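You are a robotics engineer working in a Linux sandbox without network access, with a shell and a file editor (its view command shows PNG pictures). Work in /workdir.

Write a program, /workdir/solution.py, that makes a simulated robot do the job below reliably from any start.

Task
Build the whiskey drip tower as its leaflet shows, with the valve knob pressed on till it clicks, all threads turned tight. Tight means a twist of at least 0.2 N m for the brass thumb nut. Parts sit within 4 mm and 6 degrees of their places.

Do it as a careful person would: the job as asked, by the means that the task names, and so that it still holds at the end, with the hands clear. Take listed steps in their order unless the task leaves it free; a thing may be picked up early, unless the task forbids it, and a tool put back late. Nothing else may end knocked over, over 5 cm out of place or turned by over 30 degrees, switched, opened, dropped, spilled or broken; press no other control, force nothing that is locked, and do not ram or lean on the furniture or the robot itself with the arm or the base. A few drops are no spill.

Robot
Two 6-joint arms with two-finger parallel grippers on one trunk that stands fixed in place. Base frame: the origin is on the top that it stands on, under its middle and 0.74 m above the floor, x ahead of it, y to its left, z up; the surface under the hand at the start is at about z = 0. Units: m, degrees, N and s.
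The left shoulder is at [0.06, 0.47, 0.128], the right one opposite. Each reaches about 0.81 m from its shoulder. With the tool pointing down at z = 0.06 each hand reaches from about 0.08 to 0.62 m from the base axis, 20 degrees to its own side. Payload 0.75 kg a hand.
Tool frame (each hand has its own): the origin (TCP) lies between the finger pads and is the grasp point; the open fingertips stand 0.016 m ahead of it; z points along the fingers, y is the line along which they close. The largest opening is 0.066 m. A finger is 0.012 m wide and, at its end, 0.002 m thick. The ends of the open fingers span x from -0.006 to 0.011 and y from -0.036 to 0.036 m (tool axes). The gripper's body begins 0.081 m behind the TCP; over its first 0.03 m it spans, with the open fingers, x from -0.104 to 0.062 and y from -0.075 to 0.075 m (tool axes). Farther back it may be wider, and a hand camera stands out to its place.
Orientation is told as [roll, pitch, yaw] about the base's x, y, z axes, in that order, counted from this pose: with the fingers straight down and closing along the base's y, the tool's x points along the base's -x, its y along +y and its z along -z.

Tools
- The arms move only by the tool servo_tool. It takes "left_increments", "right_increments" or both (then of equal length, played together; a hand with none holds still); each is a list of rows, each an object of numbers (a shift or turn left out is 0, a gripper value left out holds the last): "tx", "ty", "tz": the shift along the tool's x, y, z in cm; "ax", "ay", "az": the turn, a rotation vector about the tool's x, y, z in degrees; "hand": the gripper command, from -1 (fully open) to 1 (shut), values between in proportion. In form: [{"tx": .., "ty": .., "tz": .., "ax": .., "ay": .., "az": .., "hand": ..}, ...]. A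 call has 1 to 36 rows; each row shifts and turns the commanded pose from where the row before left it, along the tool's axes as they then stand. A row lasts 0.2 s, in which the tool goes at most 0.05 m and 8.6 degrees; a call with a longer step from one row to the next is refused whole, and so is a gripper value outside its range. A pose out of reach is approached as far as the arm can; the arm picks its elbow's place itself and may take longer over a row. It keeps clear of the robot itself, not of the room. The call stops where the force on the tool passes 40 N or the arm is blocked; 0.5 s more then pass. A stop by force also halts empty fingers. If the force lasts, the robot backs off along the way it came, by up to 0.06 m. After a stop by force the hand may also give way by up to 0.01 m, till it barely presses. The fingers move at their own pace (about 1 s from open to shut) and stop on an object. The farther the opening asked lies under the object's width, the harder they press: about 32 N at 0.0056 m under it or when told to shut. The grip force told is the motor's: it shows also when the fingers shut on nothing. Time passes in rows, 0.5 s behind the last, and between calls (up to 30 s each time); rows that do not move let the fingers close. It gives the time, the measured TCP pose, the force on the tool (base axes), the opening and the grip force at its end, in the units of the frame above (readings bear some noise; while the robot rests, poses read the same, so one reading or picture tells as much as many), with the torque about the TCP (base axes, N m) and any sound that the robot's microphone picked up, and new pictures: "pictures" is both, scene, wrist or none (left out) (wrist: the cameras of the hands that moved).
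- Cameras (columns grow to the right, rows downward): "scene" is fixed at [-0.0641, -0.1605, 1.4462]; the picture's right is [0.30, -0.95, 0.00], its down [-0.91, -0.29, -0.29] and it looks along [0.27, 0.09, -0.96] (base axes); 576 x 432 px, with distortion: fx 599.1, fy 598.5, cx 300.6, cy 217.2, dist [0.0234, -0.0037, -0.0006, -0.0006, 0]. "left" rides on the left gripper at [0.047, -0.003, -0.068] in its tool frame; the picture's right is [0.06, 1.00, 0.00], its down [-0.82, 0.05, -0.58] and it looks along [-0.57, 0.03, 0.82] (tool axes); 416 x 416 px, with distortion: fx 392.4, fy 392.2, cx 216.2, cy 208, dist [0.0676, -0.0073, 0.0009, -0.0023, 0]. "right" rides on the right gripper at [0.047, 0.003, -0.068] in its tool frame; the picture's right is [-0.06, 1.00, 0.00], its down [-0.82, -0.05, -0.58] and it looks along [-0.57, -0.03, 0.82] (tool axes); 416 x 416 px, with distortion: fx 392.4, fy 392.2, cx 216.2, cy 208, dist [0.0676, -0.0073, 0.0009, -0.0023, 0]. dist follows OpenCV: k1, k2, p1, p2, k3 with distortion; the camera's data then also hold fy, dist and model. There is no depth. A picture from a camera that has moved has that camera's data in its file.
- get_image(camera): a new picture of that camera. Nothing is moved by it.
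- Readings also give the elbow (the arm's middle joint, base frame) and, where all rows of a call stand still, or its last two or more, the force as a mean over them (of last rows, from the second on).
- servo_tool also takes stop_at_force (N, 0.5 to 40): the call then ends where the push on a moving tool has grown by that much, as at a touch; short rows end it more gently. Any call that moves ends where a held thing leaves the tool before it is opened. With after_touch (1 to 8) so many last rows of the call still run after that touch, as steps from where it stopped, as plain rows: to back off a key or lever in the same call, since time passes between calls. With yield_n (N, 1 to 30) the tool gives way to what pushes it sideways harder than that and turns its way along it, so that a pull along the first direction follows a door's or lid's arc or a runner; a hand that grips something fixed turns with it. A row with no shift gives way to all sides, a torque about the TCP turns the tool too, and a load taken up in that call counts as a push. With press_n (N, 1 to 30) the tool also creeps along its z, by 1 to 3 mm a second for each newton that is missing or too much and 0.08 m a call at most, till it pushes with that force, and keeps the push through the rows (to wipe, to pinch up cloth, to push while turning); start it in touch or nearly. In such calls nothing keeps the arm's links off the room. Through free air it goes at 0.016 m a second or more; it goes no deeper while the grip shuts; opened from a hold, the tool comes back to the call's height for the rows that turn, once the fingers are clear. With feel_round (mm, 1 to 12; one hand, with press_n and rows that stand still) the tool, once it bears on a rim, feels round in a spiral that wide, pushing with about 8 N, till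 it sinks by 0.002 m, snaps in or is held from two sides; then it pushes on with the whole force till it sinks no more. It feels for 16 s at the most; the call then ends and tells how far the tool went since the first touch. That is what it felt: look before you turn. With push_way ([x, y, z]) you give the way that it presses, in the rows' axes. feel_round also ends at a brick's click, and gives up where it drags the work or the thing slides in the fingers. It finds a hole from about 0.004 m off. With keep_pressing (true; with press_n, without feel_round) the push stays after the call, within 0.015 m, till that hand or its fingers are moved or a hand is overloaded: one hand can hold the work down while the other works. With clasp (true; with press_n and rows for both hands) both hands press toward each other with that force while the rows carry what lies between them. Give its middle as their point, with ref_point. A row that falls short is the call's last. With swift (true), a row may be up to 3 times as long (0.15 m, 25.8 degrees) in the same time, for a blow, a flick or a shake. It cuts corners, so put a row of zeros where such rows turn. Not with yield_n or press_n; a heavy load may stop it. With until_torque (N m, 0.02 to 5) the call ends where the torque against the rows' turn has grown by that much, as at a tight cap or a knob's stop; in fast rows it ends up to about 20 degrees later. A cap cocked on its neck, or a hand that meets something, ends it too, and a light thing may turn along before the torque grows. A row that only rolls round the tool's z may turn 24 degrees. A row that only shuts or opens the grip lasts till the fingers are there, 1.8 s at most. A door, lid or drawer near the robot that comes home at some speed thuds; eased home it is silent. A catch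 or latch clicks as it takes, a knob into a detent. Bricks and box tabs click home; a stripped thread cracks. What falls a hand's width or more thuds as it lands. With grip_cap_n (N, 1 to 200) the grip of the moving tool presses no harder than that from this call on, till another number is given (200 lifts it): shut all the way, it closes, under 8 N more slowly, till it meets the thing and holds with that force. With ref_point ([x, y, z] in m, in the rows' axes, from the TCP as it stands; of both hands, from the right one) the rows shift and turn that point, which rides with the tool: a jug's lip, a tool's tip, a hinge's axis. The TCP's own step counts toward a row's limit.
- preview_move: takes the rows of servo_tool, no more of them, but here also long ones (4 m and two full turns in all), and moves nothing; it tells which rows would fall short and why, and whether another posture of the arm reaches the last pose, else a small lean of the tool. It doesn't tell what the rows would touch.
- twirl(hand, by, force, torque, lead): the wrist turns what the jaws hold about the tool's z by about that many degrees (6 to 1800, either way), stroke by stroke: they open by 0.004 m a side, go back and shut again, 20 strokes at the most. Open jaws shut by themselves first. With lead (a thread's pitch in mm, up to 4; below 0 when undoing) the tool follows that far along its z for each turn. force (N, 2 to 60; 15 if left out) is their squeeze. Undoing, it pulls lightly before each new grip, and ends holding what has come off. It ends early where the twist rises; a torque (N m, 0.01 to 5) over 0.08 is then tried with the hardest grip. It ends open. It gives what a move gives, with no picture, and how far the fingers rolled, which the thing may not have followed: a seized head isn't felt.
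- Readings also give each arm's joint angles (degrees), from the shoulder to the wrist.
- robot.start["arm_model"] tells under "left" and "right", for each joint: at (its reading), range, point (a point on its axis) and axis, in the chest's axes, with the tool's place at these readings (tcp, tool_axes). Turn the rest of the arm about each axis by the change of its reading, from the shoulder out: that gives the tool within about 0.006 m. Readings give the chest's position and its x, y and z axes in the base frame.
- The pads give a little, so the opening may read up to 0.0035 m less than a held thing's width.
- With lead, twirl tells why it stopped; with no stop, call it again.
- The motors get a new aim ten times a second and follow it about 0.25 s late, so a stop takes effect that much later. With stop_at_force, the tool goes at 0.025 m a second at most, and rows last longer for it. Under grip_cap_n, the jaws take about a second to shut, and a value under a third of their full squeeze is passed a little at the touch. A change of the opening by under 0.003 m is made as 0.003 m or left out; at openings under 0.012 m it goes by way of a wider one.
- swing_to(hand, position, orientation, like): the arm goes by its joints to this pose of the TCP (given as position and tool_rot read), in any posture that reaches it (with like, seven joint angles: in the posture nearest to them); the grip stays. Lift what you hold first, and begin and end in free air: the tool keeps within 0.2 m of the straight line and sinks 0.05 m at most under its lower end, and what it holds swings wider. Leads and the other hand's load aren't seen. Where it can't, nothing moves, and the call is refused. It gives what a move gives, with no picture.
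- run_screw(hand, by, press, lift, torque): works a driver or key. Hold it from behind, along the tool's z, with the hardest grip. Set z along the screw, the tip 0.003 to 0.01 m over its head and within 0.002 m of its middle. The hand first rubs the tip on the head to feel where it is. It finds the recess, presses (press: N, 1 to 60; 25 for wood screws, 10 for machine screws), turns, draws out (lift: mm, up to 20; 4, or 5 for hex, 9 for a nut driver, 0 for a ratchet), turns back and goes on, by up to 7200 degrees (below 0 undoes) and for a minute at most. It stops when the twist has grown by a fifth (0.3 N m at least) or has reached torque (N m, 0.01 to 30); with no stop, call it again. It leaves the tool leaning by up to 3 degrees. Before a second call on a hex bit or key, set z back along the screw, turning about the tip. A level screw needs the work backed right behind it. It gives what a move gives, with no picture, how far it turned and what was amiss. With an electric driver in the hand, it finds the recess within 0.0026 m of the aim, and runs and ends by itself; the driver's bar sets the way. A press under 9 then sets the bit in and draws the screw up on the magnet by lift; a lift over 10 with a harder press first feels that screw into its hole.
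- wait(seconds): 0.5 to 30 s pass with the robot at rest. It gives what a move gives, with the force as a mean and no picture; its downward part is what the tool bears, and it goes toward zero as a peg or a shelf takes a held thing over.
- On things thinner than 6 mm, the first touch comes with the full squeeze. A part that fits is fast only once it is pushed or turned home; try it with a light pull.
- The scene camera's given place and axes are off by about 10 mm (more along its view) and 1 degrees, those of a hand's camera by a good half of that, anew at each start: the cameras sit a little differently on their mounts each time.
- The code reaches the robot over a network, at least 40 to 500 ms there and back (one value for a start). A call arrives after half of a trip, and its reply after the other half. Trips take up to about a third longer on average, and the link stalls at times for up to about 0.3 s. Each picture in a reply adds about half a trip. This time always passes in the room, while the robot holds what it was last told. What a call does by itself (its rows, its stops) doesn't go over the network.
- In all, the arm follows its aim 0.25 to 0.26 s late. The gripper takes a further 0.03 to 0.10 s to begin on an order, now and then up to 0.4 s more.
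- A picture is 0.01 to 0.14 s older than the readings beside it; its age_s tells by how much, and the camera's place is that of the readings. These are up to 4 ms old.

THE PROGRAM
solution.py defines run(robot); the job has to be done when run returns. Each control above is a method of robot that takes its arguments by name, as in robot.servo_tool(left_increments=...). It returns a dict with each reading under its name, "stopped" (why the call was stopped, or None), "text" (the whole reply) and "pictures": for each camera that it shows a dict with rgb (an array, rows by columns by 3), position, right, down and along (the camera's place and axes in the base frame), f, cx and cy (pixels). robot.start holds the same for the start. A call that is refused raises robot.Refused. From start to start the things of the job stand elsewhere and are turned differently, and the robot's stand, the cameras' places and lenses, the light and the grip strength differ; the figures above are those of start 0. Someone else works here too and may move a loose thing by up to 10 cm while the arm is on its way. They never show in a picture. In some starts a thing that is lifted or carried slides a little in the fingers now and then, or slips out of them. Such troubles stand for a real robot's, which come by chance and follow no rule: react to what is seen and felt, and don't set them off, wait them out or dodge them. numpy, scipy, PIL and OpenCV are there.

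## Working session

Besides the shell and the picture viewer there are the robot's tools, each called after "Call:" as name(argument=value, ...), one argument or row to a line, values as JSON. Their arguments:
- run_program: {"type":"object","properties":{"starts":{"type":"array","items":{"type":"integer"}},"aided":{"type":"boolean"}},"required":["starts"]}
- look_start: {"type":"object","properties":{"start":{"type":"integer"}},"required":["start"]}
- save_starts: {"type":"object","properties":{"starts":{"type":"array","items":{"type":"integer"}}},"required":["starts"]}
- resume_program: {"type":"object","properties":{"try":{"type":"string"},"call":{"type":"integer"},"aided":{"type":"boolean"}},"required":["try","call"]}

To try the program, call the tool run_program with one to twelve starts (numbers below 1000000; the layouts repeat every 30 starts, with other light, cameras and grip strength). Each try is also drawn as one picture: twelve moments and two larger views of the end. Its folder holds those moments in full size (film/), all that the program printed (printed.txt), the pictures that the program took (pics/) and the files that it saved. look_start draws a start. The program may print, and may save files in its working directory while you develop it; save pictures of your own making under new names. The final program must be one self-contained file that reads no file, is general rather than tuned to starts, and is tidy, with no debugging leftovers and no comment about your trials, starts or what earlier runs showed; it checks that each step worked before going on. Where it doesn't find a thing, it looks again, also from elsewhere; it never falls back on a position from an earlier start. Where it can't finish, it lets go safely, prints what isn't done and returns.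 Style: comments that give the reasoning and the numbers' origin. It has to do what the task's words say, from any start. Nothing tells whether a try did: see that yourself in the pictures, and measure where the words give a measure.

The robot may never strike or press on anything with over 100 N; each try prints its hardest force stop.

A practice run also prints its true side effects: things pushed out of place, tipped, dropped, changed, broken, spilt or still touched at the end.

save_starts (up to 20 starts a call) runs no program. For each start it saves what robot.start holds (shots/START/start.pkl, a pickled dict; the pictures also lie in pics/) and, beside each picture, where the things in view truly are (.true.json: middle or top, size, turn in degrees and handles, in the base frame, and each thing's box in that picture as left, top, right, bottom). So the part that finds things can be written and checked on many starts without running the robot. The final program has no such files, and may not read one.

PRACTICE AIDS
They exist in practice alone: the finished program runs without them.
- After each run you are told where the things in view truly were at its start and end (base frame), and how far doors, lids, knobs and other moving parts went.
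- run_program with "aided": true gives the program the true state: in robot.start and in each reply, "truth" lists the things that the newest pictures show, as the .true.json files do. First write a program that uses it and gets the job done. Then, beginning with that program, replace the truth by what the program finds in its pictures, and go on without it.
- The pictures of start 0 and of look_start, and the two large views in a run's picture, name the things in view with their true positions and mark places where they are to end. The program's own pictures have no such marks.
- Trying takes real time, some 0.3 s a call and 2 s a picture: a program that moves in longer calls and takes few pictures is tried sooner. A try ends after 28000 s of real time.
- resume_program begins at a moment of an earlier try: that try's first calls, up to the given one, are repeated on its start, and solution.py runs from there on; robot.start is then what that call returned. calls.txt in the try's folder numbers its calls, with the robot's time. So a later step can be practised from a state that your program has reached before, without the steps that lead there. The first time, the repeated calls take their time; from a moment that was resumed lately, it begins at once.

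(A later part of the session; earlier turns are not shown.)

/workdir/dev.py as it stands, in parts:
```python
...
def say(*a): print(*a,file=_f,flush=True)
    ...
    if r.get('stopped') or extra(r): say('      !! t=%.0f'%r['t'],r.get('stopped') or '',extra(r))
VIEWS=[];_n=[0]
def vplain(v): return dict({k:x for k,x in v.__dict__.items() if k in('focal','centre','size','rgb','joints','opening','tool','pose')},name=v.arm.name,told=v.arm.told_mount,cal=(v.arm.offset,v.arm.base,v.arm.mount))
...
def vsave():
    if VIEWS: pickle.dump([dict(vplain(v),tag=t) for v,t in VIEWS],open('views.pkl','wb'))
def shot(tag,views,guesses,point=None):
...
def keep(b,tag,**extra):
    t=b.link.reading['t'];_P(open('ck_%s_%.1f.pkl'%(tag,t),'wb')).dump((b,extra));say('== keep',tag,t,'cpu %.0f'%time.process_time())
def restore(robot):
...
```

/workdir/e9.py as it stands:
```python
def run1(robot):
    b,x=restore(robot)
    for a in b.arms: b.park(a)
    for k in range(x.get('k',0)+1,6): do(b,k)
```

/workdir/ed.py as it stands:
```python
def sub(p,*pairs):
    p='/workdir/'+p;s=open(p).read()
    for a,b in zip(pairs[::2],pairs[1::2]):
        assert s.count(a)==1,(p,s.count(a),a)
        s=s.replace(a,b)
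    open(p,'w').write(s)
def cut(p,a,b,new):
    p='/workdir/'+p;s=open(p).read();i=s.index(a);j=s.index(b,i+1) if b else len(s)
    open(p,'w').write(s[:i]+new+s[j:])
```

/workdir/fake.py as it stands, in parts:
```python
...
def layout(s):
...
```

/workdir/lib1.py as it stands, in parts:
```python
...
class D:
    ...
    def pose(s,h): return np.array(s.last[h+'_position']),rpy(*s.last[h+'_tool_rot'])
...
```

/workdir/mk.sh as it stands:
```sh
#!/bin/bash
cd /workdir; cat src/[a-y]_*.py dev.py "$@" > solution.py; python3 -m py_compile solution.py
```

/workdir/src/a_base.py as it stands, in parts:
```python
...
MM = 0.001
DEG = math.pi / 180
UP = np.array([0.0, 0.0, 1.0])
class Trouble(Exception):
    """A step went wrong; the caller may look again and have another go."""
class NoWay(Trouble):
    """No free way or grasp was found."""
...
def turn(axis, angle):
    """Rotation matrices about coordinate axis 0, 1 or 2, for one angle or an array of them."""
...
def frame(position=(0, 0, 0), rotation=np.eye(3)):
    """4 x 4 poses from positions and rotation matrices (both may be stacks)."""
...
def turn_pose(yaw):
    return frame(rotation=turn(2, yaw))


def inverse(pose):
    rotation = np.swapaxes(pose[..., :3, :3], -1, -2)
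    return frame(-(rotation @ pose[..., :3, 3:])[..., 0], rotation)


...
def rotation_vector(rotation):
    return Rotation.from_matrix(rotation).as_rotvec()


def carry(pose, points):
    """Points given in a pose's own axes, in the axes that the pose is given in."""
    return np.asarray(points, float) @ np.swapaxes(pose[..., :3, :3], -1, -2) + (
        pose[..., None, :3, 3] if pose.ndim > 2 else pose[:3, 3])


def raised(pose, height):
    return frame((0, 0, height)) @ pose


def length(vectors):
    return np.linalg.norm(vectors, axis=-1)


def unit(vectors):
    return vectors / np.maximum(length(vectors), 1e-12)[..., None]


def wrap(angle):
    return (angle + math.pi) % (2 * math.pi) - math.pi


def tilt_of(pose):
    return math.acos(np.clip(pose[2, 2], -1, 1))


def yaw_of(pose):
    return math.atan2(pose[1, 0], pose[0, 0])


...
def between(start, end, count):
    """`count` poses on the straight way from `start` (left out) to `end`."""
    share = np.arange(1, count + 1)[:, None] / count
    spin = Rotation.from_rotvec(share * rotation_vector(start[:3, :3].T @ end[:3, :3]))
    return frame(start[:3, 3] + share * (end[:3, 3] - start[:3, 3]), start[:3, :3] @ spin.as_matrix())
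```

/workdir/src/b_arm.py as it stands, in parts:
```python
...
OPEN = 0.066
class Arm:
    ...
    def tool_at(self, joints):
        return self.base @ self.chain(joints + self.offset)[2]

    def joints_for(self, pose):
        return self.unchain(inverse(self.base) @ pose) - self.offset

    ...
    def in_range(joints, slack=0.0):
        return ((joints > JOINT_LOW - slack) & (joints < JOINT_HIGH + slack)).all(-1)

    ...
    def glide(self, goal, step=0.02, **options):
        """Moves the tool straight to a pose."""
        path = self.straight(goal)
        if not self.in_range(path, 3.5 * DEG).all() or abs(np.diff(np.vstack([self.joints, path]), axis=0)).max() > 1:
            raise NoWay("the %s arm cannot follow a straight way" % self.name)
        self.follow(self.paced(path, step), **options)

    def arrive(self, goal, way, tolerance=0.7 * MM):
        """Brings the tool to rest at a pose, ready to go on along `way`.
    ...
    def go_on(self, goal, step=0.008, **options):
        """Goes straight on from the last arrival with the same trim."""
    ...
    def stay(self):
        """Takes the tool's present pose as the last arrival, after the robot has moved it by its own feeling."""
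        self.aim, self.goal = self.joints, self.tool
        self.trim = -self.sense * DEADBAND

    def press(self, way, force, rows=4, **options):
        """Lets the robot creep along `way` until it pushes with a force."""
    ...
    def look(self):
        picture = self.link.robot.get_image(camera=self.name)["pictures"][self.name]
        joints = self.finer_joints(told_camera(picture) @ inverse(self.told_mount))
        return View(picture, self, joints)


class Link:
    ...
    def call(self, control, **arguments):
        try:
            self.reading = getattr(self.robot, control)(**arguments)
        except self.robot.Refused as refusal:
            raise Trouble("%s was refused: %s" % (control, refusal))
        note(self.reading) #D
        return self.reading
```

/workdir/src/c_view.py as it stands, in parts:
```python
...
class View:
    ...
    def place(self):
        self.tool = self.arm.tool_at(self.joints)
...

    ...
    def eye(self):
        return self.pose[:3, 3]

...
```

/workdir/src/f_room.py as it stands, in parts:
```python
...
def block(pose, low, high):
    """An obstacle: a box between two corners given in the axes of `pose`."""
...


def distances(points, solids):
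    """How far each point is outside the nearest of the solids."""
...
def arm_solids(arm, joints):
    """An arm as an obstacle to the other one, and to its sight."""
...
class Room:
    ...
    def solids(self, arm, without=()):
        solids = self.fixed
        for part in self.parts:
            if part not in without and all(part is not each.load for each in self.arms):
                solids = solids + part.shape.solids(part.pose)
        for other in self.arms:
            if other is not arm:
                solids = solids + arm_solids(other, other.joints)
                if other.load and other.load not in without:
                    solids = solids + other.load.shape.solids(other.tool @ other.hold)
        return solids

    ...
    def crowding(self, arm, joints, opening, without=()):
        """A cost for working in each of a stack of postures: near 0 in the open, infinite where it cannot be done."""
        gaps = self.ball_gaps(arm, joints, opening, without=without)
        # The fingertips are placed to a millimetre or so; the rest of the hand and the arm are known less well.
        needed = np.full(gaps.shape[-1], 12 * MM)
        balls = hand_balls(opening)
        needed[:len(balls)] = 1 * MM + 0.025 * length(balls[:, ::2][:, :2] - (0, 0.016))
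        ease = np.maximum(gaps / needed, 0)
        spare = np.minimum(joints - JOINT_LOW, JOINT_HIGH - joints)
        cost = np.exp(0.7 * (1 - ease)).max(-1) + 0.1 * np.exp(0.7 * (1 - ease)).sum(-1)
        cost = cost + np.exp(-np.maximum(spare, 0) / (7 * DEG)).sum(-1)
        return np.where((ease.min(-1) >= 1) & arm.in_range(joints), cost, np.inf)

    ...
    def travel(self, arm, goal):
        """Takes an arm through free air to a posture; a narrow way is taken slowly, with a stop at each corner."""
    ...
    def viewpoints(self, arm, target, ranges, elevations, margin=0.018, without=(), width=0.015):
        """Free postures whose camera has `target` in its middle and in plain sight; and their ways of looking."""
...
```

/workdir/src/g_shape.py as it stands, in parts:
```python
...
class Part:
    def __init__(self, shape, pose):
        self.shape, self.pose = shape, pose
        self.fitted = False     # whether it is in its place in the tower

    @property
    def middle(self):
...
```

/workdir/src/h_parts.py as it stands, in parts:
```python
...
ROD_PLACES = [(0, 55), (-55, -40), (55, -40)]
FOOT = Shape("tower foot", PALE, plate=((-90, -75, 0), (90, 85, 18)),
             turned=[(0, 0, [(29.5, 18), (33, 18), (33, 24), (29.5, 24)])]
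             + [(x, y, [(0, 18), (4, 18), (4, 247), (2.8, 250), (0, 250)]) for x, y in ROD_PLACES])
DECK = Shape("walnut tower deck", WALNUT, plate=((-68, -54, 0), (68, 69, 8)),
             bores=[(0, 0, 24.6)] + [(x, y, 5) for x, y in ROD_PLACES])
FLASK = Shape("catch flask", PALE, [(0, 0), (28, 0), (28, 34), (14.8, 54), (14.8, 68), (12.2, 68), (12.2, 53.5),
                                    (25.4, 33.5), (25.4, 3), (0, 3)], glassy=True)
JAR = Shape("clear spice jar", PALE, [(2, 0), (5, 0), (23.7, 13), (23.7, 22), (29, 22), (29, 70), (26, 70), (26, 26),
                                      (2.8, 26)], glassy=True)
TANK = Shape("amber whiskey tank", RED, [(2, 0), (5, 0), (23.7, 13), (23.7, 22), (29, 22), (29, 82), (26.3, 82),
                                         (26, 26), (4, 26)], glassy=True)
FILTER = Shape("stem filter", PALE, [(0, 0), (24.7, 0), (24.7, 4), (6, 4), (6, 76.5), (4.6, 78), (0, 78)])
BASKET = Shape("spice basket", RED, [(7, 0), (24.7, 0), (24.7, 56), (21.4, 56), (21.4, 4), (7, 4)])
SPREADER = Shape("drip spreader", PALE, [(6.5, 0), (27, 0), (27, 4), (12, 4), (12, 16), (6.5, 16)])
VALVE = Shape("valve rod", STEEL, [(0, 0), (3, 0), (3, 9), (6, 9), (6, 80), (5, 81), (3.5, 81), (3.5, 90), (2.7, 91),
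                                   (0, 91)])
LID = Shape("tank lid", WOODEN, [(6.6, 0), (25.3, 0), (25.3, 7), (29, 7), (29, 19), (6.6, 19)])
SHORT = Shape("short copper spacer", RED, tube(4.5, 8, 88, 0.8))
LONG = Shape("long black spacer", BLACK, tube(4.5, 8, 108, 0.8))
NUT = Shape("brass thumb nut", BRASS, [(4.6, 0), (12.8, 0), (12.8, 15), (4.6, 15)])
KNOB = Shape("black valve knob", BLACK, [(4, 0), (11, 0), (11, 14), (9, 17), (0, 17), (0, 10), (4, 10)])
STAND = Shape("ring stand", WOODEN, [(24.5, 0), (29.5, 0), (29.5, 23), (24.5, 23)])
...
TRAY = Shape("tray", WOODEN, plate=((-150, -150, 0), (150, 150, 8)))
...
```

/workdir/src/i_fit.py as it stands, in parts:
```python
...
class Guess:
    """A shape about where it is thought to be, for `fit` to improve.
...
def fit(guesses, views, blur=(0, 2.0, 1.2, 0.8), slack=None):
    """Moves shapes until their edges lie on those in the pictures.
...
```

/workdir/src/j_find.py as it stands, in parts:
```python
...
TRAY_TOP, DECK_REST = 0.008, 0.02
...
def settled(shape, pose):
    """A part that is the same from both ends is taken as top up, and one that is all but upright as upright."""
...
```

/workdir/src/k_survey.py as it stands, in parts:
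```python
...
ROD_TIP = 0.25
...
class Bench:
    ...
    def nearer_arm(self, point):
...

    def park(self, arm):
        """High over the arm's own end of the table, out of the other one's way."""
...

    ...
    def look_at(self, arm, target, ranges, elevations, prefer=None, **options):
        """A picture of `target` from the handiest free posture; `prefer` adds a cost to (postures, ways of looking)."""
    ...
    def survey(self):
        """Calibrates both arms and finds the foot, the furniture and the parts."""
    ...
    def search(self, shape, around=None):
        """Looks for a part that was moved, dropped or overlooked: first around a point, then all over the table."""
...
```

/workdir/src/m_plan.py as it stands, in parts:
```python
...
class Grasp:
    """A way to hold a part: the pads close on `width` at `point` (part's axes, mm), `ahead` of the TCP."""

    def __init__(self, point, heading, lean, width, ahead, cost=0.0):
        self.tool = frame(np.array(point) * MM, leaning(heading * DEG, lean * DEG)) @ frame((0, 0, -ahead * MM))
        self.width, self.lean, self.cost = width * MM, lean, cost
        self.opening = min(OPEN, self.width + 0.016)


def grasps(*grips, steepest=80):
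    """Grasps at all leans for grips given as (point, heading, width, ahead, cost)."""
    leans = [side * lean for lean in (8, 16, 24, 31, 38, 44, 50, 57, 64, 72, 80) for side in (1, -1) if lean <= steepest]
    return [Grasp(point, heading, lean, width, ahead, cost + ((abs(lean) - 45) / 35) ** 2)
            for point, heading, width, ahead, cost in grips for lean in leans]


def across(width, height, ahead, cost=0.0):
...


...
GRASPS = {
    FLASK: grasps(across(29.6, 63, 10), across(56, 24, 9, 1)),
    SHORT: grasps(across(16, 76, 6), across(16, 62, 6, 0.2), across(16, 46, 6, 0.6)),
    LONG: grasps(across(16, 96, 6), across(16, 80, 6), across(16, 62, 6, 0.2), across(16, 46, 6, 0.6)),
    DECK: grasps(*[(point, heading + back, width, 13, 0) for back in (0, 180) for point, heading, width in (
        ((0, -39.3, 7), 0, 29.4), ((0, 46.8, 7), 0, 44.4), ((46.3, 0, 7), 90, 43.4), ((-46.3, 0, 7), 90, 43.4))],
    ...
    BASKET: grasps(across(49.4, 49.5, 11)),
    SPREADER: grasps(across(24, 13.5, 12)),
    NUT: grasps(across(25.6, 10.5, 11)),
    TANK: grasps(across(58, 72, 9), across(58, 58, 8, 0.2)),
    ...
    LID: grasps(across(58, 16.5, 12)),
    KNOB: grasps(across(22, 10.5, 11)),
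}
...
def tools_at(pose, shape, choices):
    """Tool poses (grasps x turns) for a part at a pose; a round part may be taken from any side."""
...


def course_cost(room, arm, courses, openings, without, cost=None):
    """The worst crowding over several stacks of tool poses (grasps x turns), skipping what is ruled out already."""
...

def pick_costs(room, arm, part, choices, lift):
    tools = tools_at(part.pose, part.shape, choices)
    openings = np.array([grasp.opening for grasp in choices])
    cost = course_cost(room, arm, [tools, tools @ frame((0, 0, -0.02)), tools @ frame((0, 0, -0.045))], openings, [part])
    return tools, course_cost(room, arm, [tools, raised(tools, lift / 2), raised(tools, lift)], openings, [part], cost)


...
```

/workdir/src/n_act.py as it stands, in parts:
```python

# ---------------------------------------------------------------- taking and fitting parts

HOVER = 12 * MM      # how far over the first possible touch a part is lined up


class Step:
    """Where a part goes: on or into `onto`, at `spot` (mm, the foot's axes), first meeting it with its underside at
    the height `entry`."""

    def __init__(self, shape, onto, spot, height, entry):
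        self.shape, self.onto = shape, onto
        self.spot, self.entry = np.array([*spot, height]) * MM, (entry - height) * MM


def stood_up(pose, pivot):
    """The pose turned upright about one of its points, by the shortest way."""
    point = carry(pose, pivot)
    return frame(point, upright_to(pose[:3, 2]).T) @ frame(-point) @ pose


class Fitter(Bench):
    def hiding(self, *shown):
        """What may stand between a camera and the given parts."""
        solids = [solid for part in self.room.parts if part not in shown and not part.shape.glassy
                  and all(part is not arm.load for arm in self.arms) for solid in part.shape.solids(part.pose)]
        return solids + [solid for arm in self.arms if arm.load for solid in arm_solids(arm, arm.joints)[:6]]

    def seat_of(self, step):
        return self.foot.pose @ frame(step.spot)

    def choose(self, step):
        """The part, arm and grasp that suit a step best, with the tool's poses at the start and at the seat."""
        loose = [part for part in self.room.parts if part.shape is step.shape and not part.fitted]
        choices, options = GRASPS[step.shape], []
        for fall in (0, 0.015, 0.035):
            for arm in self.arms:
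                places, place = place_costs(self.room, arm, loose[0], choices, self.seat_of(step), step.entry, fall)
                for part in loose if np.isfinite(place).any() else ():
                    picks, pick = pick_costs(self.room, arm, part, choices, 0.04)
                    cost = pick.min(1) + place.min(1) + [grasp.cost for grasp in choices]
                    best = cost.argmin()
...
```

```bash
cd /workdir && python3 - <<'EOF'
from ed import *
sub('src/g_shape.py','''        self.fitted = False     # whether it is in its place in the tower
''','''        self.fitted = False     # whether it is in its place in the tower
        self.astray = False     # whether it has left the place where it was last known
''')
sub('src/f_room.py',"if part not in without and all(","if part not in without and not part.astray and all(",
'''        cost = cost + np.exp(-np.maximum(spare, 0) / (7 * DEG)).sum(-1)
        return np.where((ease.min(-1) >= 1) & arm.in_range(joints), cost, np.inf)''',
'''        cost = cost + np.exp(-np.maximum(spare, 0) / (7 * DEG)).sum(-1) + 12 * np.maximum(1 - ease.min(-1), 0)
        return np.where((ease.min(-1) >= 0.5) & arm.in_range(joints), cost, np.inf)''')
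sub('src/m_plan.py',
'''    def __init__(self, point, heading, lean, width, ahead, cost=0.0):''','''    def __init__(self, point, heading, lean, width, ahead, cost, play):''',
"min(OPEN, self.width + 0.016)","min(OPEN, self.width + play * MM)",
'''def grasps(*grips, steepest=80):
    """Grasps at all leans for grips given as (point, heading, width, ahead, cost)."""''',
'''def grasps(*grips, steepest=80, plays=(15,)):
    """Grasps at all leans for grips given as (point, heading, width, ahead, cost); the fingers open `plays` wider."""''',
'''    return [Grasp(point, heading, lean, width, ahead, cost + ((abs(lean) - 45) / 35) ** 2)
            for point, heading, width, ahead, cost in grips for lean in leans]''',
'''    return [Grasp(point, heading, lean, width, ahead, cost + ((abs(lean) - 45) / 35) ** 2 + (15 - play) / 6, play)
            for point, heading, width, ahead, cost in grips for lean in leans for play in plays]''',
"grasps(across(24, 13.5, 12))","grasps(across(24, 13.5, 12), plays=(15, 8))",
"grasps(across(25.6, 10.5, 11))","grasps(across(25.6, 10.5, 11), across(25.6, 15, 12, 1.5), plays=(15, 8))",
"grasps(across(22, 10.5, 11))","grasps(across(22, 10.5, 11), across(22, 15, 12, 1.5), plays=(15, 8))",
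)
cut('src/m_plan.py','def pick_costs(',None,'''class Place:
    """Where a load is put: its pose, how far over that it first meets something, and how far it is left to fall."""

    def __init__(self, pose, entry=0.0, fall=0.0, final=False):
        self.pose, self.entry, self.fall, self.final = pose, entry, fall, final


class Plan:
    def __init__(self, cost=np.inf, part=None, arm=None, grasp=None, place=None):
        self.cost, self.part, self.arm, self.grasp, self.place = cost, part, arm, grasp, place


def cheapest(plans):
    return min(plans, key=lambda plan: plan.cost, default=Plan())


LIFT = 0.04         # takes a part out of a stand or holder, and over the small parts around it
RUN_IN = 0.045      # the straight last piece of the way to a grasp


class Planner(Bench):
    def pick_costs(self, arm, part, pose, choices):
        tools = tools_at(pose, part.shape, choices)
        courses = [tools, tools @ frame((0, 0, -0.02)), tools @ frame((0, 0, -RUN_IN))]
        openings = np.array([grasp.opening for grasp in choices])
        cost = course_cost(self.room, arm, courses, openings, [part])
        courses = [tools, raised(tools, LIFT / 2), raised(tools, LIFT)]
        return tools, course_cost(self.room, arm, courses, openings, [part], cost)

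    def place_costs(self, arm, part, place, choices):
        tools = tools_at(place.pose, part.shape, choices)
        widths = np.array([grasp.width for grasp in choices])
        cost = course_cost(self.room, arm, [raised(tools, place.fall)], np.minimum(widths + 8 * MM, OPEN), [part])
        top = place.entry + 0.026
        heights = np.linspace(place.fall, top, 2 + int((top - place.fall) / 0.015))
        return tools, course_cost(self.room, arm, [raised(tools, height) for height in heights], widths, [part], cost)

    def free_places(self, part, count=7):
        """Roomy spots, well apart, where a part can be put down for a while; a pointed one goes into a ring stand."""
        others = [each for each in self.room.parts if each is not part and not each.astray]
        places = []
        if part.shape in (JAR, TANK):
            places = [Place(raised(stand.pose, 1 * MM), 0.022) for stand in others if stand.shape is STAND and all(
                length((each.middle - stand.middle)[:2]) > 0.057 for each in others if each.shape.round and each is not stand)]
        spots = np.array([(x, y, 0) for x in np.arange(0.1, 0.6, 0.02) for y in np.arange(-0.45, 0.46, 0.02)])
        trays = [block(tray.pose, (-0.15, -0.15, -1), (0.15, 0.15, 1)) for tray in others if tray.shape is TRAY]
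        off_trays = distances(spots, trays)
        spots[off_trays < 0, 2] = TRAY_TOP
        solids = self.room.fixed[1:] + [solid for each in others if each.shape is not TRAY
                                        for solid in each.shape.solids(each.pose)]
        room = distances(spots + np.array([0.012, 0.06])[:, None, None] * UP, solids).min(0) - part.shape.radius
        worth = np.minimum(room, 0.07) - 0.05 * length(spots - (0.28, 0, 0))
        worth[(room < 0.015) | ((off_trays > -0.6 * part.shape.radius) & (off_trays < part.shape.radius + 0.012))] = -1
        while len(places) < count and worth.max() > -1:
            spot = spots[worth.argmax()]
            worth[length(spots - spot) < 0.1] = -1
            yaws = [0] if part.shape.round else yaw_of(self.foot.pose) + np.arange(4) * math.pi / 2
            places += [Place(frame(spot, turn(2, yaw))) for yaw in yaws]
        return places

    def plan_with(self, part, place, picks, endings):
        choices = GRASPS[part.shape]
        costs = {arm: picks[arm] + endings[arm] + [grasp.cost for grasp in choices] for arm in self.arms}
        return cheapest(Plan(cost.min(), part, arm, choices[cost.argmin()], place) for arm, cost in costs.items())

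    def choose(self, step):
        """The best first move toward a step: to the seat, or to a spot from which the part can be taken better."""
        loose = [part for part in self.room.parts if part.shape is step.shape and not part.fitted]
        choices = GRASPS[step.shape]

        def picks(part, pose):
            return {arm: self.pick_costs(arm, part, pose, choices)[1].min(1) for arm in self.arms}

        def endings(place):
            return {arm: self.place_costs(arm, loose[0], place, choices)[1].min(1) for arm in self.arms}

        starts, spots, best = {part: picks(part, part.pose) for part in loose}, None, Plan()
        # Letting a part slide down the last piece counts against a plan, as does putting it down in between.
        for fall, penalty in ((0, 0), (0.012, 2), (0.03, 5), (0.06, 9), (0.1, 14)):
            if fall > step.entry - 0.01 and fall or best.cost < penalty + 6:
                break
            seat = Place(self.seat_of(step), step.entry, fall, final=True)
            ending = {arm: cost + penalty for arm, cost in endings(seat).items()}
            best = cheapest([best] + [self.plan_with(part, seat, starts[part], ending) for part in loose])
            if best.cost > min(cost.min() for cost in ending.values()) + 8:
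                spots = spots or [(spot, picks(loose[0], spot.pose), endings(spot)) for spot in self.free_places(loose[0])]
                for spot, again, setting in spots:
                    onward = self.plan_with(loose[0], seat, again, ending).cost + 1
                    best = cheapest([best] + [self.plan_with(part, spot, starts[part], {
                        arm: cost + onward for arm, cost in setting.items()}) for part in loose])
        if not np.isfinite(best.cost):
            raise NoWay("no grasp suits the %s" % step.shape.name)
        return best

    def seat_of(self, step):
        return self.foot.pose @ frame(step.spot)

    def best_tool(self, arm, place):
        """The tool's pose and its cost with the load, as it is held, at a place."""
        held = copy.copy(arm.grasp)
        held.tool = inverse(arm.hold)
        tools, cost = self.place_costs(arm, arm.load, place, [held])
        return tools[0, cost.argmin()], cost.min()
''')
open('src/n_act.py','w').write('''

# ---------------------------------------------------------------- taking and fitting parts

HOVER = 12 * MM     # how far over the first possible touch a part is lined up


class Step:
    """Where a part goes: on or into `onto`, at `spot` (mm, the foot's axes), first meeting it with its underside at
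    the height `entry`."""

    def __init__(self, shape, onto, spot, height, entry):
        self.shape, self.onto = shape, onto
        self.spot, self.entry = np.array([*spot, height]) * MM, (entry - height) * MM


def seen_well(guess):
    """A shape that is not there finds about a tenth of its edges; glass shows about half of them when it is."""
    return guess.score > (0.24 if guess.shape.glassy else 0.33)


class Fitter(Planner):
    def hiding(self, *shown):
        """What may stand between a camera and the given parts."""
        solids = [solid for part in self.room.parts
                  if part not in shown and not (part.shape.glassy or part.astray or part.shape is TRAY)
                  and all(part is not arm.load for arm in self.arms) for solid in part.shape.solids(part.pose)]
        return solids + [solid for arm in self.arms if arm.load for solid in arm_solids(arm, arm.joints)[:6]]

    def watch(self, arm, point, without, ranges=(0.13, 0.18, 0.24), elevations=(8, 20, 35, 50)):
        """Two close pictures of a point, from ways as nearly level and as nearly square to each other as can be."""
        without = without + [part for part in self.room.parts if part.shape.glassy]
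        postures, sights = self.room.viewpoints(arm, point, ranges, elevations, 0.015, without)
        eyes = (arm.tool_at(postures) @ arm.mount)[:, :3, 3]
        level = unit(sights * (1, 1, 0))
        cost = 1.5 * sights[:, 2] ** 2 + 5 * length(eyes - point) + 0.1 * abs(postures[:, 3])
        alike = 3 * (level @ level.T) ** 2 + 0.15 * abs(postures[:, None] - postures).max(-1, initial=0)
        ahead = (cost + alike).min(1, initial=np.inf)
        views = []
        for _ in range(min(6, len(postures))):
            best = np.argmin(cost + ahead + 0.15 * abs(postures - arm.joints).max(1))
            cost[best] = np.inf
            try:
                self.room.travel(arm, postures[best])
            except NoWay:
                continue
            views.append(arm.look())
            ahead = alike[best]
            if len(views) == 2:
                break
        return views

    def find_tower(self, arm):
        """Finds the foot again, with all that stands on it, in case it has been pushed."""
        views = self.watch(arm, carry(self.foot.pose, (0, 0, 0.06)), self.room.parts, (0.3, 0.36), (35, 50))
        guess = fit([Guess(FOOT, self.foot.pose, (4 * MM, 4 * MM, 0.01 * MM), (0.01 * DEG, 0.01 * DEG, 2 * DEG),
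                           hiding=self.hiding(self.foot))], views, (0, 5, 3, 1.5, 0.8))[0]
        say('   tower', (guess.pose[:3, 3] - self.foot.pose[:3, 3]) / MM, 'yaw %.2f score %.2f' % (wrap(yaw_of(guess.pose) - yaw_of(self.foot.pose)) / DEG, guess.score)) #D
        shot('tower', views, [guess]) #D
        if seen_well(guess):
            moved = guess.pose @ inverse(self.foot.pose)
            for part in self.room.parts:
                if part.fitted:
                    part.pose = moved @ part.pose

    def refit(self, part, views, shift):
        """Takes a part's pose from pictures; it has to show in the newest one."""
        hiding = self.hiding(part)
        guess = fit([Guess(part.shape, part.pose, shift, 5 * DEG, hiding=hiding)], views)[0]
        newest = fit([Guess(part.shape, guess.pose, 0.7 * MM, DEG, hiding=hiding)], views[-1:], (1.2, 0.8))[0]
        say('   refit', (guess.pose[:3, 3] - part.pose[:3, 3]) / MM, 'z %.1f' % (guess.pose[2, 3] / MM), 'tilt %.1f' % (tilt_of(guess.pose) / DEG), 'score %.2f %.2f' % (guess.score, newest.score)) #D
        shot('refit', views, [guess]) #D
        if not seen_well(newest):
            part.astray = True
            raise Trouble("the %s is not where it was" % part.shape.name)
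        part.pose = settled(part.shape, guess.pose)

    def pick(self, plan):
        arm, part, grasp = plan.arm, plan.part, plan.grasp

        def best_tool():
            tools, cost = self.pick_costs(arm, part, part.pose, [grasp])
            if not np.isfinite(cost.min()):
                raise NoWay("the grasp chosen does not suit the %s as it lies" % part.shape.name)
            return tools[0, cost.argmin()]

        # The first look is from some 45 degrees off the one that the hand will have just before it takes the part.
        sight = (best_tool() @ arm.mount)[:3, 2]
        arm.grip(OPEN)
        first = self.look_at(arm, part.middle, (0.18, 0.24) if part.shape.round else (0.26, 0.32), (40, 55, 75),
                             without=[part], prefer=lambda _, sights: 3 * (sights @ sight - 0.7) ** 2)
        views = [first] if first else []
        if views:
            self.refit(part, views, 2 * MM)
        relative = inverse(part.pose) @ best_tool()
        arm.grip(grasp.opening)
        self.room.travel(arm, arm.joints_for(part.pose @ relative @ frame((0, 0, -RUN_IN))))
        self.refit(part, views + [arm.look()], 2 * MM)
        tool = part.pose @ relative
        arm.arrive(tool @ frame((0, 0, -0.028)), tool[:3, 2])
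        # From here until it is in the hand, a trouble may well have pushed the part.
        part.astray = True
        arm.go_on(tool, stop_at_force=25)
        if length(arm.tool[:3, 3] - tool[:3, 3]) > 3.5 * MM:
            arm.arrive(tool, tool[:3, 2], 1.2 * MM)
        arm.grip(0)
        say('   gripped %.1f' % (arm.width / MM), arm.link.reading[arm.name + '_grip_force'], (arm.tool[:3, 3] - tool[:3, 3]) / MM) #D
        # The pads bring the part to their middle, and square to them.
        middle = carry(inverse(relative), (0, 0, 0.01))
        slide = (carry(inverse(arm.tool) @ part.pose, middle) - carry(inverse(relative), middle)) * (1, 0, 1)
        arm.load, arm.grasp, arm.hold = part, grasp, frame(slide) @ inverse(relative)
        part.astray = False
        if not arm.holding:
            raise Trouble("the fingers did not close on the %s as they should" % part.shape.name)
        if part.shape is DECK and 0.015 < part.pose[2, 3] < 0.025:
            self.room.fixed.append(block(part.pose * np.array([[1], [1], [1], [1]]), DECK.plate[0] - 0.02 * UP, DECK.plate[1] - 0.012 * UP))
        arm.glide(raised(arm.tool, LIFT))

    def in_hand(self, arm):
        """Finds how the load sits; it may slide along the pads and swing about their axis."""
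        view = arm.look()
        grip = carry(view.tool, (0, 0, 0.01))
        guess = Guess(arm.load.shape, view.tool @ arm.hold, (3 * MM, 0.8 * MM, 3 * MM), (DEG, 5 * DEG, DEG),
                      view.tool[:3, :3], focus=(grip, 1))
        fit([guess], [view], (0, 6, 3, 1.5, 0.8))
        change = inverse(view.tool) @ guess.pose @ inverse(arm.hold)
        say('   in hand', carry(change, (0, 0, 0.01)) / MM - (0, 0, 10), rotation_vector(change[:3, :3]) / DEG, 'score %.2f' % guess.score) #D
        shot('hand', [view], [guess], grip) #D
        if not arm.holding:
            raise Trouble("the %s has left the hand" % arm.load.shape.name)
        if guess.score > 0.2:
            arm.hold = inverse(view.tool) @ guess.pose

    def tool_over(self, arm, seat, near):
        """The tool's pose with its load at `seat`; a round load is turned so that the tool stands about as in `near`."""
        if arm.load.shape.round:
            wanted = (inverse(seat) @ near)[:3, 1]
            got = inverse(arm.hold)[:3, 1]
            seat = seat @ turn_pose(math.atan2(wanted[1], wanted[0]) - math.atan2(got[1], got[0]))
        return seat @ inverse(arm.hold)

    def bring(self, arm, place):
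        """Carries the load to above a place; gives the tool's pose with it there."""
        for last in (False, True):
            near, cost = self.best_tool(arm, place)
            if not np.isfinite(cost):
                raise NoWay("the %s cannot be put there as it is held" % arm.load.shape.name)
            above = raised(near, place.entry + 0.026)
            if not last or length(above[:3, 3] - arm.tool[:3, 3]) > 0.02:
                self.room.travel(arm, arm.joints_for(above))
            if not last:
                self.in_hand(arm)
        return near

    def measure(self, arm, step):
        """Finds the load and what it goes onto in the same pictures; gives the seat as this arm finds it."""
        onto = [part for part in self.room.parts if part.shape is step.onto and part.fitted][-1]
        load, other = arm.load, self.other(arm)
        for last in (False, True):
            seat = self.seat_of(step)
            point = seat[:3, 3] + step.entry * UP
            others = self.watch(other, point + 0.008 * UP, [load], (0.13, 0.18, 0.24) if load.shape.round else (0.22, 0.28))
            own = arm.look()
            held = Guess(load.shape, own.tool @ arm.hold, 1.5 * MM, 2 * DEG, hiding=self.hiding(load))
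            cover = [] if load.shape.glassy else load.shape.solids(held.pose)
            target = Guess(onto.shape, onto.pose, (1.5 * MM, 1.5 * MM, 0.8 * MM), (0.2 * DEG, 0.2 * DEG, 0.5 * DEG),
                           hiding=self.hiding(onto) + cover, focus=(point, 0.045 if load.shape.round else 0.1))
            fit([held, target], [own] + others, slack=[0] + [2 * MM] * len(others))
            found = target.pose @ inverse(onto.pose) @ seat
            shift = carry(found, step.entry * UP) - point
            say('   measure: load-entry', (held.pose[:3, 3] - point - shift) / MM, 'tilt', held.pose[:2, 2] / DEG, 'seat moved', shift / MM, 'scores %.2f %.2f' % (held.score, target.score), [round(yaw_of(v.pose[:, [2, 0, 1]]) / DEG) for v in [own] + others], '' if load.shape.round else 'yaw %.2f' % (wrap(yaw_of(held.pose) - yaw_of(found)) / DEG)) #D
            shot('measure', fit.views, [held, target], point) #D
            if seen_well(held):
                arm.hold = inverse(own.tool) @ held.pose
            if last or seen_well(target) and length(shift[:2]) < 2.8 * MM:
                break
            self.find_tower(other)
        self.park(other)
        # What it goes onto may lean a little, but the load is offered upright.
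        return frame(point + shift - step.entry * UP, turn(2, yaw_of(found))) if seen_well(target) else seat

    def height_over(self, arm, seat):
        return (arm.tool @ arm.hold)[2, 3] - seat[2, 3]

    def thread(self, arm, step, place):
        """Lines the load up over its place and starts it on; gives the seat as this arm finds it."""
        near, seat = self.bring(arm, place), place.pose
        started = step.entry - min(step.entry, 8 * MM)
        for _ in range(3):
            arm.arrive(raised(self.tool_over(arm, seat, near), step.entry + HOVER), -UP, 1.5 * MM)
            seat = self.measure(arm, step)
            goal = self.tool_over(arm, seat, near)
            arm.arrive(raised(goal, step.entry + 4 * MM), -UP)
            keep(self, 'hover', arm=arm, goal=goal, seat=seat, step=step, place=place) #D
            arm.go_on(raised(goal, started), 0.003)
            for force, options in ((3, {}), (6, {"feel_round": 3}), (0, None)):
                if self.height_over(arm, seat) < started + 3 * MM:
                    return seat
                if force:
                    arm.press(-UP, force, **options)
            arm.glide(raised(arm.tool, 0.025))
            self.in_hand(arm)
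        raise Trouble("the %s does not go on" % step.shape.name)

    def lower(self, arm, seat, fall):
        """Takes a started load down to `fall` over its seat, in pieces, so that a jam is noticed before it is forced."""
        jams = 0
        while (left := self.height_over(arm, seat) - fall) > 3 * MM or not fall:
            if left > 5 * MM:
                arm.go_on(raised(arm.goal, -min(left - 2 * MM, 0.018)))
                if self.height_over(arm, seat) - fall < left - min(left - 2 * MM, 0.018) / 3:
                    continue
            if fall and left <= 5 * MM:
                break
            arm.press(-UP, 3, 2 if left > 0.02 else 4)
            if self.height_over(arm, seat) - fall < 2.5 * MM:
                break
            if self.height_over(arm, seat) - fall > left - 5 * MM:
                self.in_hand(arm)
                if self.height_over(arm, seat) - fall < 2.5 * MM:
                    break
                jams += 1
                if jams > 2:
                    break
                arm.press(-UP, 6, feel_round=2 + jams)
        say('   lowered to %.1f' % ((self.height_over(arm, seat) - fall) / MM)) #D

    def withdraw(self, arm, distance=0.04):
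        """Takes an empty hand straight away from what is between or next to its fingers."""
        tool = arm.tool
        ways = [-tool[:3, 2], UP, unit(UP - tool[:3, 2]), -unit(tool[:3, 2] * (1, 1, 0))]
        goals = [frame(distance * way) @ tool for way in ways]
        gaps = [self.room.gaps(arm, arm.joints_for(between(tool, goal, 8))) for goal in goals]
        worth = [gap.min() + 0.1 * gap.mean() for gap in gaps]
        if max(worth) > -0.5:
            arm.glide(goals[np.argmax(worth)], 0.012)

    def let_go(self, arm):
        part = arm.load
        part.pose = arm.tool @ arm.hold
        arm.grip(min(OPEN, arm.grasp.width + 0.008))
        arm.load = None
        self.withdraw(arm)
        return part

    def put_down(self, arm, place):
        near = self.bring(arm, place)
        goal = self.tool_over(arm, place.pose, near)
        arm.arrive(raised(goal, place.entry + 6 * MM), -UP, 1.2 * MM)
        arm.go_on(raised(goal, 1 * MM))
        arm.press(-UP, 2)
        part = self.let_go(arm)
        self.refit(part, [arm.look()], 2 * MM)

    def inspect(self, step, part, arm, views=()):
        """Whether pictures show a part on its seat, to 3 mm and 4 degrees; if so it counts as fitted."""
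        seat, views = self.seat_of(step), list(views)
        for more in (False, True) if views else (True,):
            if more:
                views += self.watch(arm, carry(seat, part.shape.height * UP), [part], (0.16, 0.22, 0.28), (20, 35, 55))
            guess = fit([Guess(part.shape, seat, 1.5 * MM, 2 * DEG, hiding=self.hiding(part))], views)[0]
            off = carry(guess.pose, part.shape.middle) - carry(seat, part.shape.middle)
            say('   inspect', off / MM, 'tilt %.1f score %.2f' % (tilt_of(guess.pose) / DEG, guess.score)) #D
            shot('inspect', views, [guess]) #D
            if seen_well(guess) and length(off) < 3 * MM and tilt_of(guess.pose) < 4 * DEG:
                part.pose, part.fitted, part.astray = seat, True, False
                return True
        return False
''')
open('src/p_job.py','w').write('''

# ---------------------------------------------------------------- the job

STEPS = ([Step(FLASK, FOOT, (0, 0), 18, 24)] + [Step(SHORT, FOOT, rod, 18, 250) for rod in ROD_PLACES]
         + [Step(DECK, FOOT, (0, 0), 106, 250), Step(JAR, DECK, (0, 0), 92, 114), Step(FILTER, JAR, (0, 0), 118, 162),
            Step(BASKET, FILTER, (0, 0), 122, 196), Step(SPREADER, FILTER, (0, 0), 178, 196)]
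         + [Step(LONG, FOOT, rod, 114, 250) for rod in ROD_PLACES] + [Step(DECK, FOOT, (0, 0), 222, 250)]
         + [Step(NUT, FOOT, rod, 230, 250) for rod in ROD_PLACES]
         + [Step(TANK, DECK, (0, 0), 208, 230), Step(VALVE, TANK, (0, 0), 225, 290), Step(LID, VALVE, (0, 0), 283, 316),
            Step(KNOB, VALVE, (0, 0), 306, 316)])


class Builder(Fitter):
    def empty_hands(self):
        """After a trouble: puts down what is still held, and takes both hands away."""
        self.link.call("wait", seconds=1)
        for arm in sorted(self.arms, key=lambda arm: arm.load is not None):
            arm.stay()
            if arm.holding:
                load = arm.tool @ arm.hold
                if length((load[:3, 3] - self.foot.pose[:3, 3])[:2]) < 0.075 and load[2, 3] < ROD_TIP + 0.01:
                    arm.glide(raised(arm.tool, min(ROD_TIP + 0.015 - load[2, 3], self.step.spot[2] + self.step.entry + 0.015 - load[2, 3])))
                self.put_down(arm, min(self.free_places(arm.load), key=lambda place: self.best_tool(arm, place)[1]))
            elif arm.load:
                arm.load.pose, arm.load.astray = arm.tool @ arm.hold, True
                arm.load = None
                arm.grip(min(OPEN, arm.grasp.width + 0.008))
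            if arm.tool[2, 3] < 0.15 or self.room.gaps(arm, arm.joints) < 0.01:
                self.withdraw(arm)
            self.park(arm)

    def attempt(self, step):
        for part in [part for part in self.room.parts if part.astray]:
            if part.shape is step.shape and length((part.pose[:3, 3] - self.seat_of(step)[:3, 3])[:2]) < 0.03:
                arm = self.nearer_arm(part.middle)
                self.find_tower(arm)
                if self.inspect(step, part, arm):
                    return
            self.room.parts.remove(part)
            self.search(part.shape, part.middle)
        if all(part.fitted for part in self.room.parts if part.shape is step.shape):
            self.search(step.shape)
        for _ in range(3):
            for arm in self.arms:
                self.park(arm)
            plan = self.choose(step)
            say('  plan', plan.arm.name, 'lean', plan.grasp.lean, 'w', plan.grasp.width / MM, 'cost %.1f' % plan.cost, 'fall', plan.place.fall, 'from', plan.part.pose[:3, 3] / MM, '' if plan.place.final else ('RELAY', plan.place.pose[:3, 3] / MM)) #D
            self.pick(plan)
            if plan.place.final:
                return self.install(plan.arm, step, plan.place)
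            self.put_down(plan.arm, plan.place)
        raise Trouble("the %s cannot be taken as it has to be" % step.shape.name)

    def install(self, arm, step, place):
        seat = self.thread(arm, step, place)
        self.lower(arm, seat, place.fall)
        part = self.let_go(arm)
        part.pose = seat
        if not self.inspect(step, part, arm, [arm.look()]):
            part.astray = True
            raise Trouble("the %s is not on its seat" % part.shape.name)

    def carry_out(self, step):
        self.step = step
        say('STEP', STEPS.index(step), step.shape.name, 't=%.0f' % self.link.reading['t']) #D
        for tries in range(7):
            try:
                if tries:
                    self.empty_hands()
                return self.attempt(step)
            except Trouble as trouble:
                print("%s: %s" % (step.shape.name, trouble))
                say('  TROUBLE', trouble) #D
                keep(self, 'trouble', k=STEPS.index(step)) #D
        raise Trouble("the %s could not be fitted" % step.shape.name)
''')
sub('src/n_act.py',"block(part.pose * np.array([[1], [1], [1], [1]]), DECK","block(part.pose, DECK")
open('e9.py','w').write('''def run1(robot):
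    r=restore(robot) if robot.start['t'] else None
    if r: b,x=r;k0=x['k']+1
    else:
        b=Builder(robot);b.survey();vsave();VIEWS.clear();k0=0;keep(b,'done',k=-1)
    for k in range(k0,LAST):
        b.carry_out(STEPS[k]);keep(b,'done%d'%k,k=k)
LAST=13
''')
sub('dev.py',"say('== keep',tag,t,'cpu %.0f'%time.process_time())","tag=='hover' or say('== keep',tag,t,'cpu %.0f real %.0f'%(time.process_time(),time.time()-T0))","VIEWS=[];","T0=time.time();VIEWS=[];")
sub('src/n_act.py',"seat=seat, step=step, place=place) #D","seat=seat, k=STEPS.index(step), place=place) #D")
EOF
./mk.sh e9.py; cat > fake2.py <<'EOF'
from fake import *
exec(open('src/p_job.py').read())
for s in map(int,sys.argv[1:]):
    arms,room,foot,of=layout(s);b=Builder.__new__(Builder);b.arms,b.room,b.foot=arms,room,foot;foot.fitted=True;o='';t=time.time()
    v=of(VALVE)[0].pose[:3,3];room.parts.append(Part(TRAY,frame((v[0]-.103,v[1],0))));D=of(DECK)
    if len(D)==2: room.parts.append(Part(TRAY,frame((D[0].pose[:3,3]+D[1].pose[:3,3])/2*(1,1,0),D[0].pose[:3,:3])@frame((0,-.057,0))))
    room.fixed[1]=block(np.eye(4),(v[0]+.25,-1,-1),(2,1,2))
    for st in STEPS:
        o+=' %s:'%st.shape.name.split()[-1][:4]
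        for _ in range(3):
            try: p=b.choose(st)
            except NoWay: o+='XX';p=Plan(0,[x for x in of(st.shape) if not x.fitted][0]);break
            o+='%s%d%s(%.0f)'%(p.arm.name[0],p.grasp.lean,'/F%d'%(p.place.fall*1000) if p.place.fall else '',p.cost)
            if p.place.final: break
            p.part.pose=p.place.pose;o+='>'
        p.part.pose=b.seat_of(st);p.part.fitted=True
    print(s,o,'%.0fs'%(time.time()-t),flush=True)
EOF
python3 fake2.py 7 17 & python3 fake2.py 12 6; wait
```

```text
7  flas:r-64(1) spac:l50(1) spac:l50(1) spac:l44(2) deck:l44(1) jar:r-16(2) filt:r-57(0) bask:r-72(3) spre:r38(1) spac:l50(1) spac:l50(1) spac:l50(1) deck:l-44(0) nut:l-44(1) nut:l-24(1) nut:r-16(4) tank:r-44(0) rod:r-50(0) lid:r-44(0) knob:r-44(1) 15s
12  flas:r-64(1) spac:l50(1) spac:r-57(1) spac:r38(2)>l50(1) deck:l-50(1) jar:r-64(1) filt:r-57(0) bask:r-64(2) spre:r-50(1) spac:l50(1) spac:r50(1) spac:l50(1) deck:l31(3)>l-31(1) nut:l-44(1) nut:l-50(1) nut:l38(1) tank:l-44(0) rod:r-50(0) lid:r-44(0) knob:r16(5)>r-50(0) 35s
17  flas:r-64(1) spac:r-57(1) spac:l50(1) spac:l-64(1) deck:l-50/F60(11) jar:r-16(2) filt:r57(0) bask:r-72(3) spre:r-50(1) spac:r-44(1) spac:l50(1) spac:l-64(1) deck:l-50(0) nut:l-50(1) nut:l-44(1) nut:l16(5)>r-44(1) tank:r50(0) rod:r-44(0) lid:r-44(0) knob:r-44(0) 26s
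6  flas:l-64(1) spac:l50(1) spac:l50(1) spac:l57(1) deck:l44(1) jar:r-72(3) filt:r57(1) bask:r-72(3) spre:r-44(1) spac:l50(1) spac:l50(1) spac:l-50(1) deck:l-44(0) nut:l-44(1) nut:l38(1) nut:l-38(1) tank:r-50(0) rod:r-50(0) lid:r-44(0) knob:r-44(1) 14s
```

```bash
cd /workdir && python3 - <<'EOF'
from ed import *
sub('src/m_plan.py',"best.cost < penalty + 6","best.cost < penalty + 2","for cost in ending.values()) + 8","for cost in ending.values()) + 4")
EOF
./mk.sh e9.py; cat > lg.sh <<'EOF'
#!/bin/bash
# lg.sh runprefix [level]: 1 = steps and troubles, 2 = + measurements, 3 = all
for d in /workdir/runs/$1*; do echo "#### $(basename $d)"
case ${2:-1} in
1) grep -E '^(STEP|  TROUBLE|Traceback|  File|[A-Za-z<].*(Error|Trouble|NoWay)|END|calibrate|foot|  plan.*(RELAY|fall 0\.))|!! ' $d/log.txt | grep -v 'since the first touch' | awk '/^STEP/{s=$2" "$3" "$4" "$NF; next} {if(s){printf "[%s]\n",s; s=""} print} END{if(s)printf "last [%s]\n",s}' | cut -c1-210;;
2) grep -vE '^      (arrive|go_on|travel)|^   found' $d/log.txt | tr '\n' '~' | sed 's/~      \[\([0-9]*\)\]/ #\1/g' | tr '~' '\n' | sed 's/  */ /g' | cut -c1-200;;
3) cat $d/log.txt | tr '\n' '~' | sed 's/~      \[\([0-9]*\)\]/ #\1/g' | tr '~' '\n' | sed 's/  */ /g' | cut -c1-200;;
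esac; done
EOF
chmod +x lg.sh
```

```text
(no output)
```

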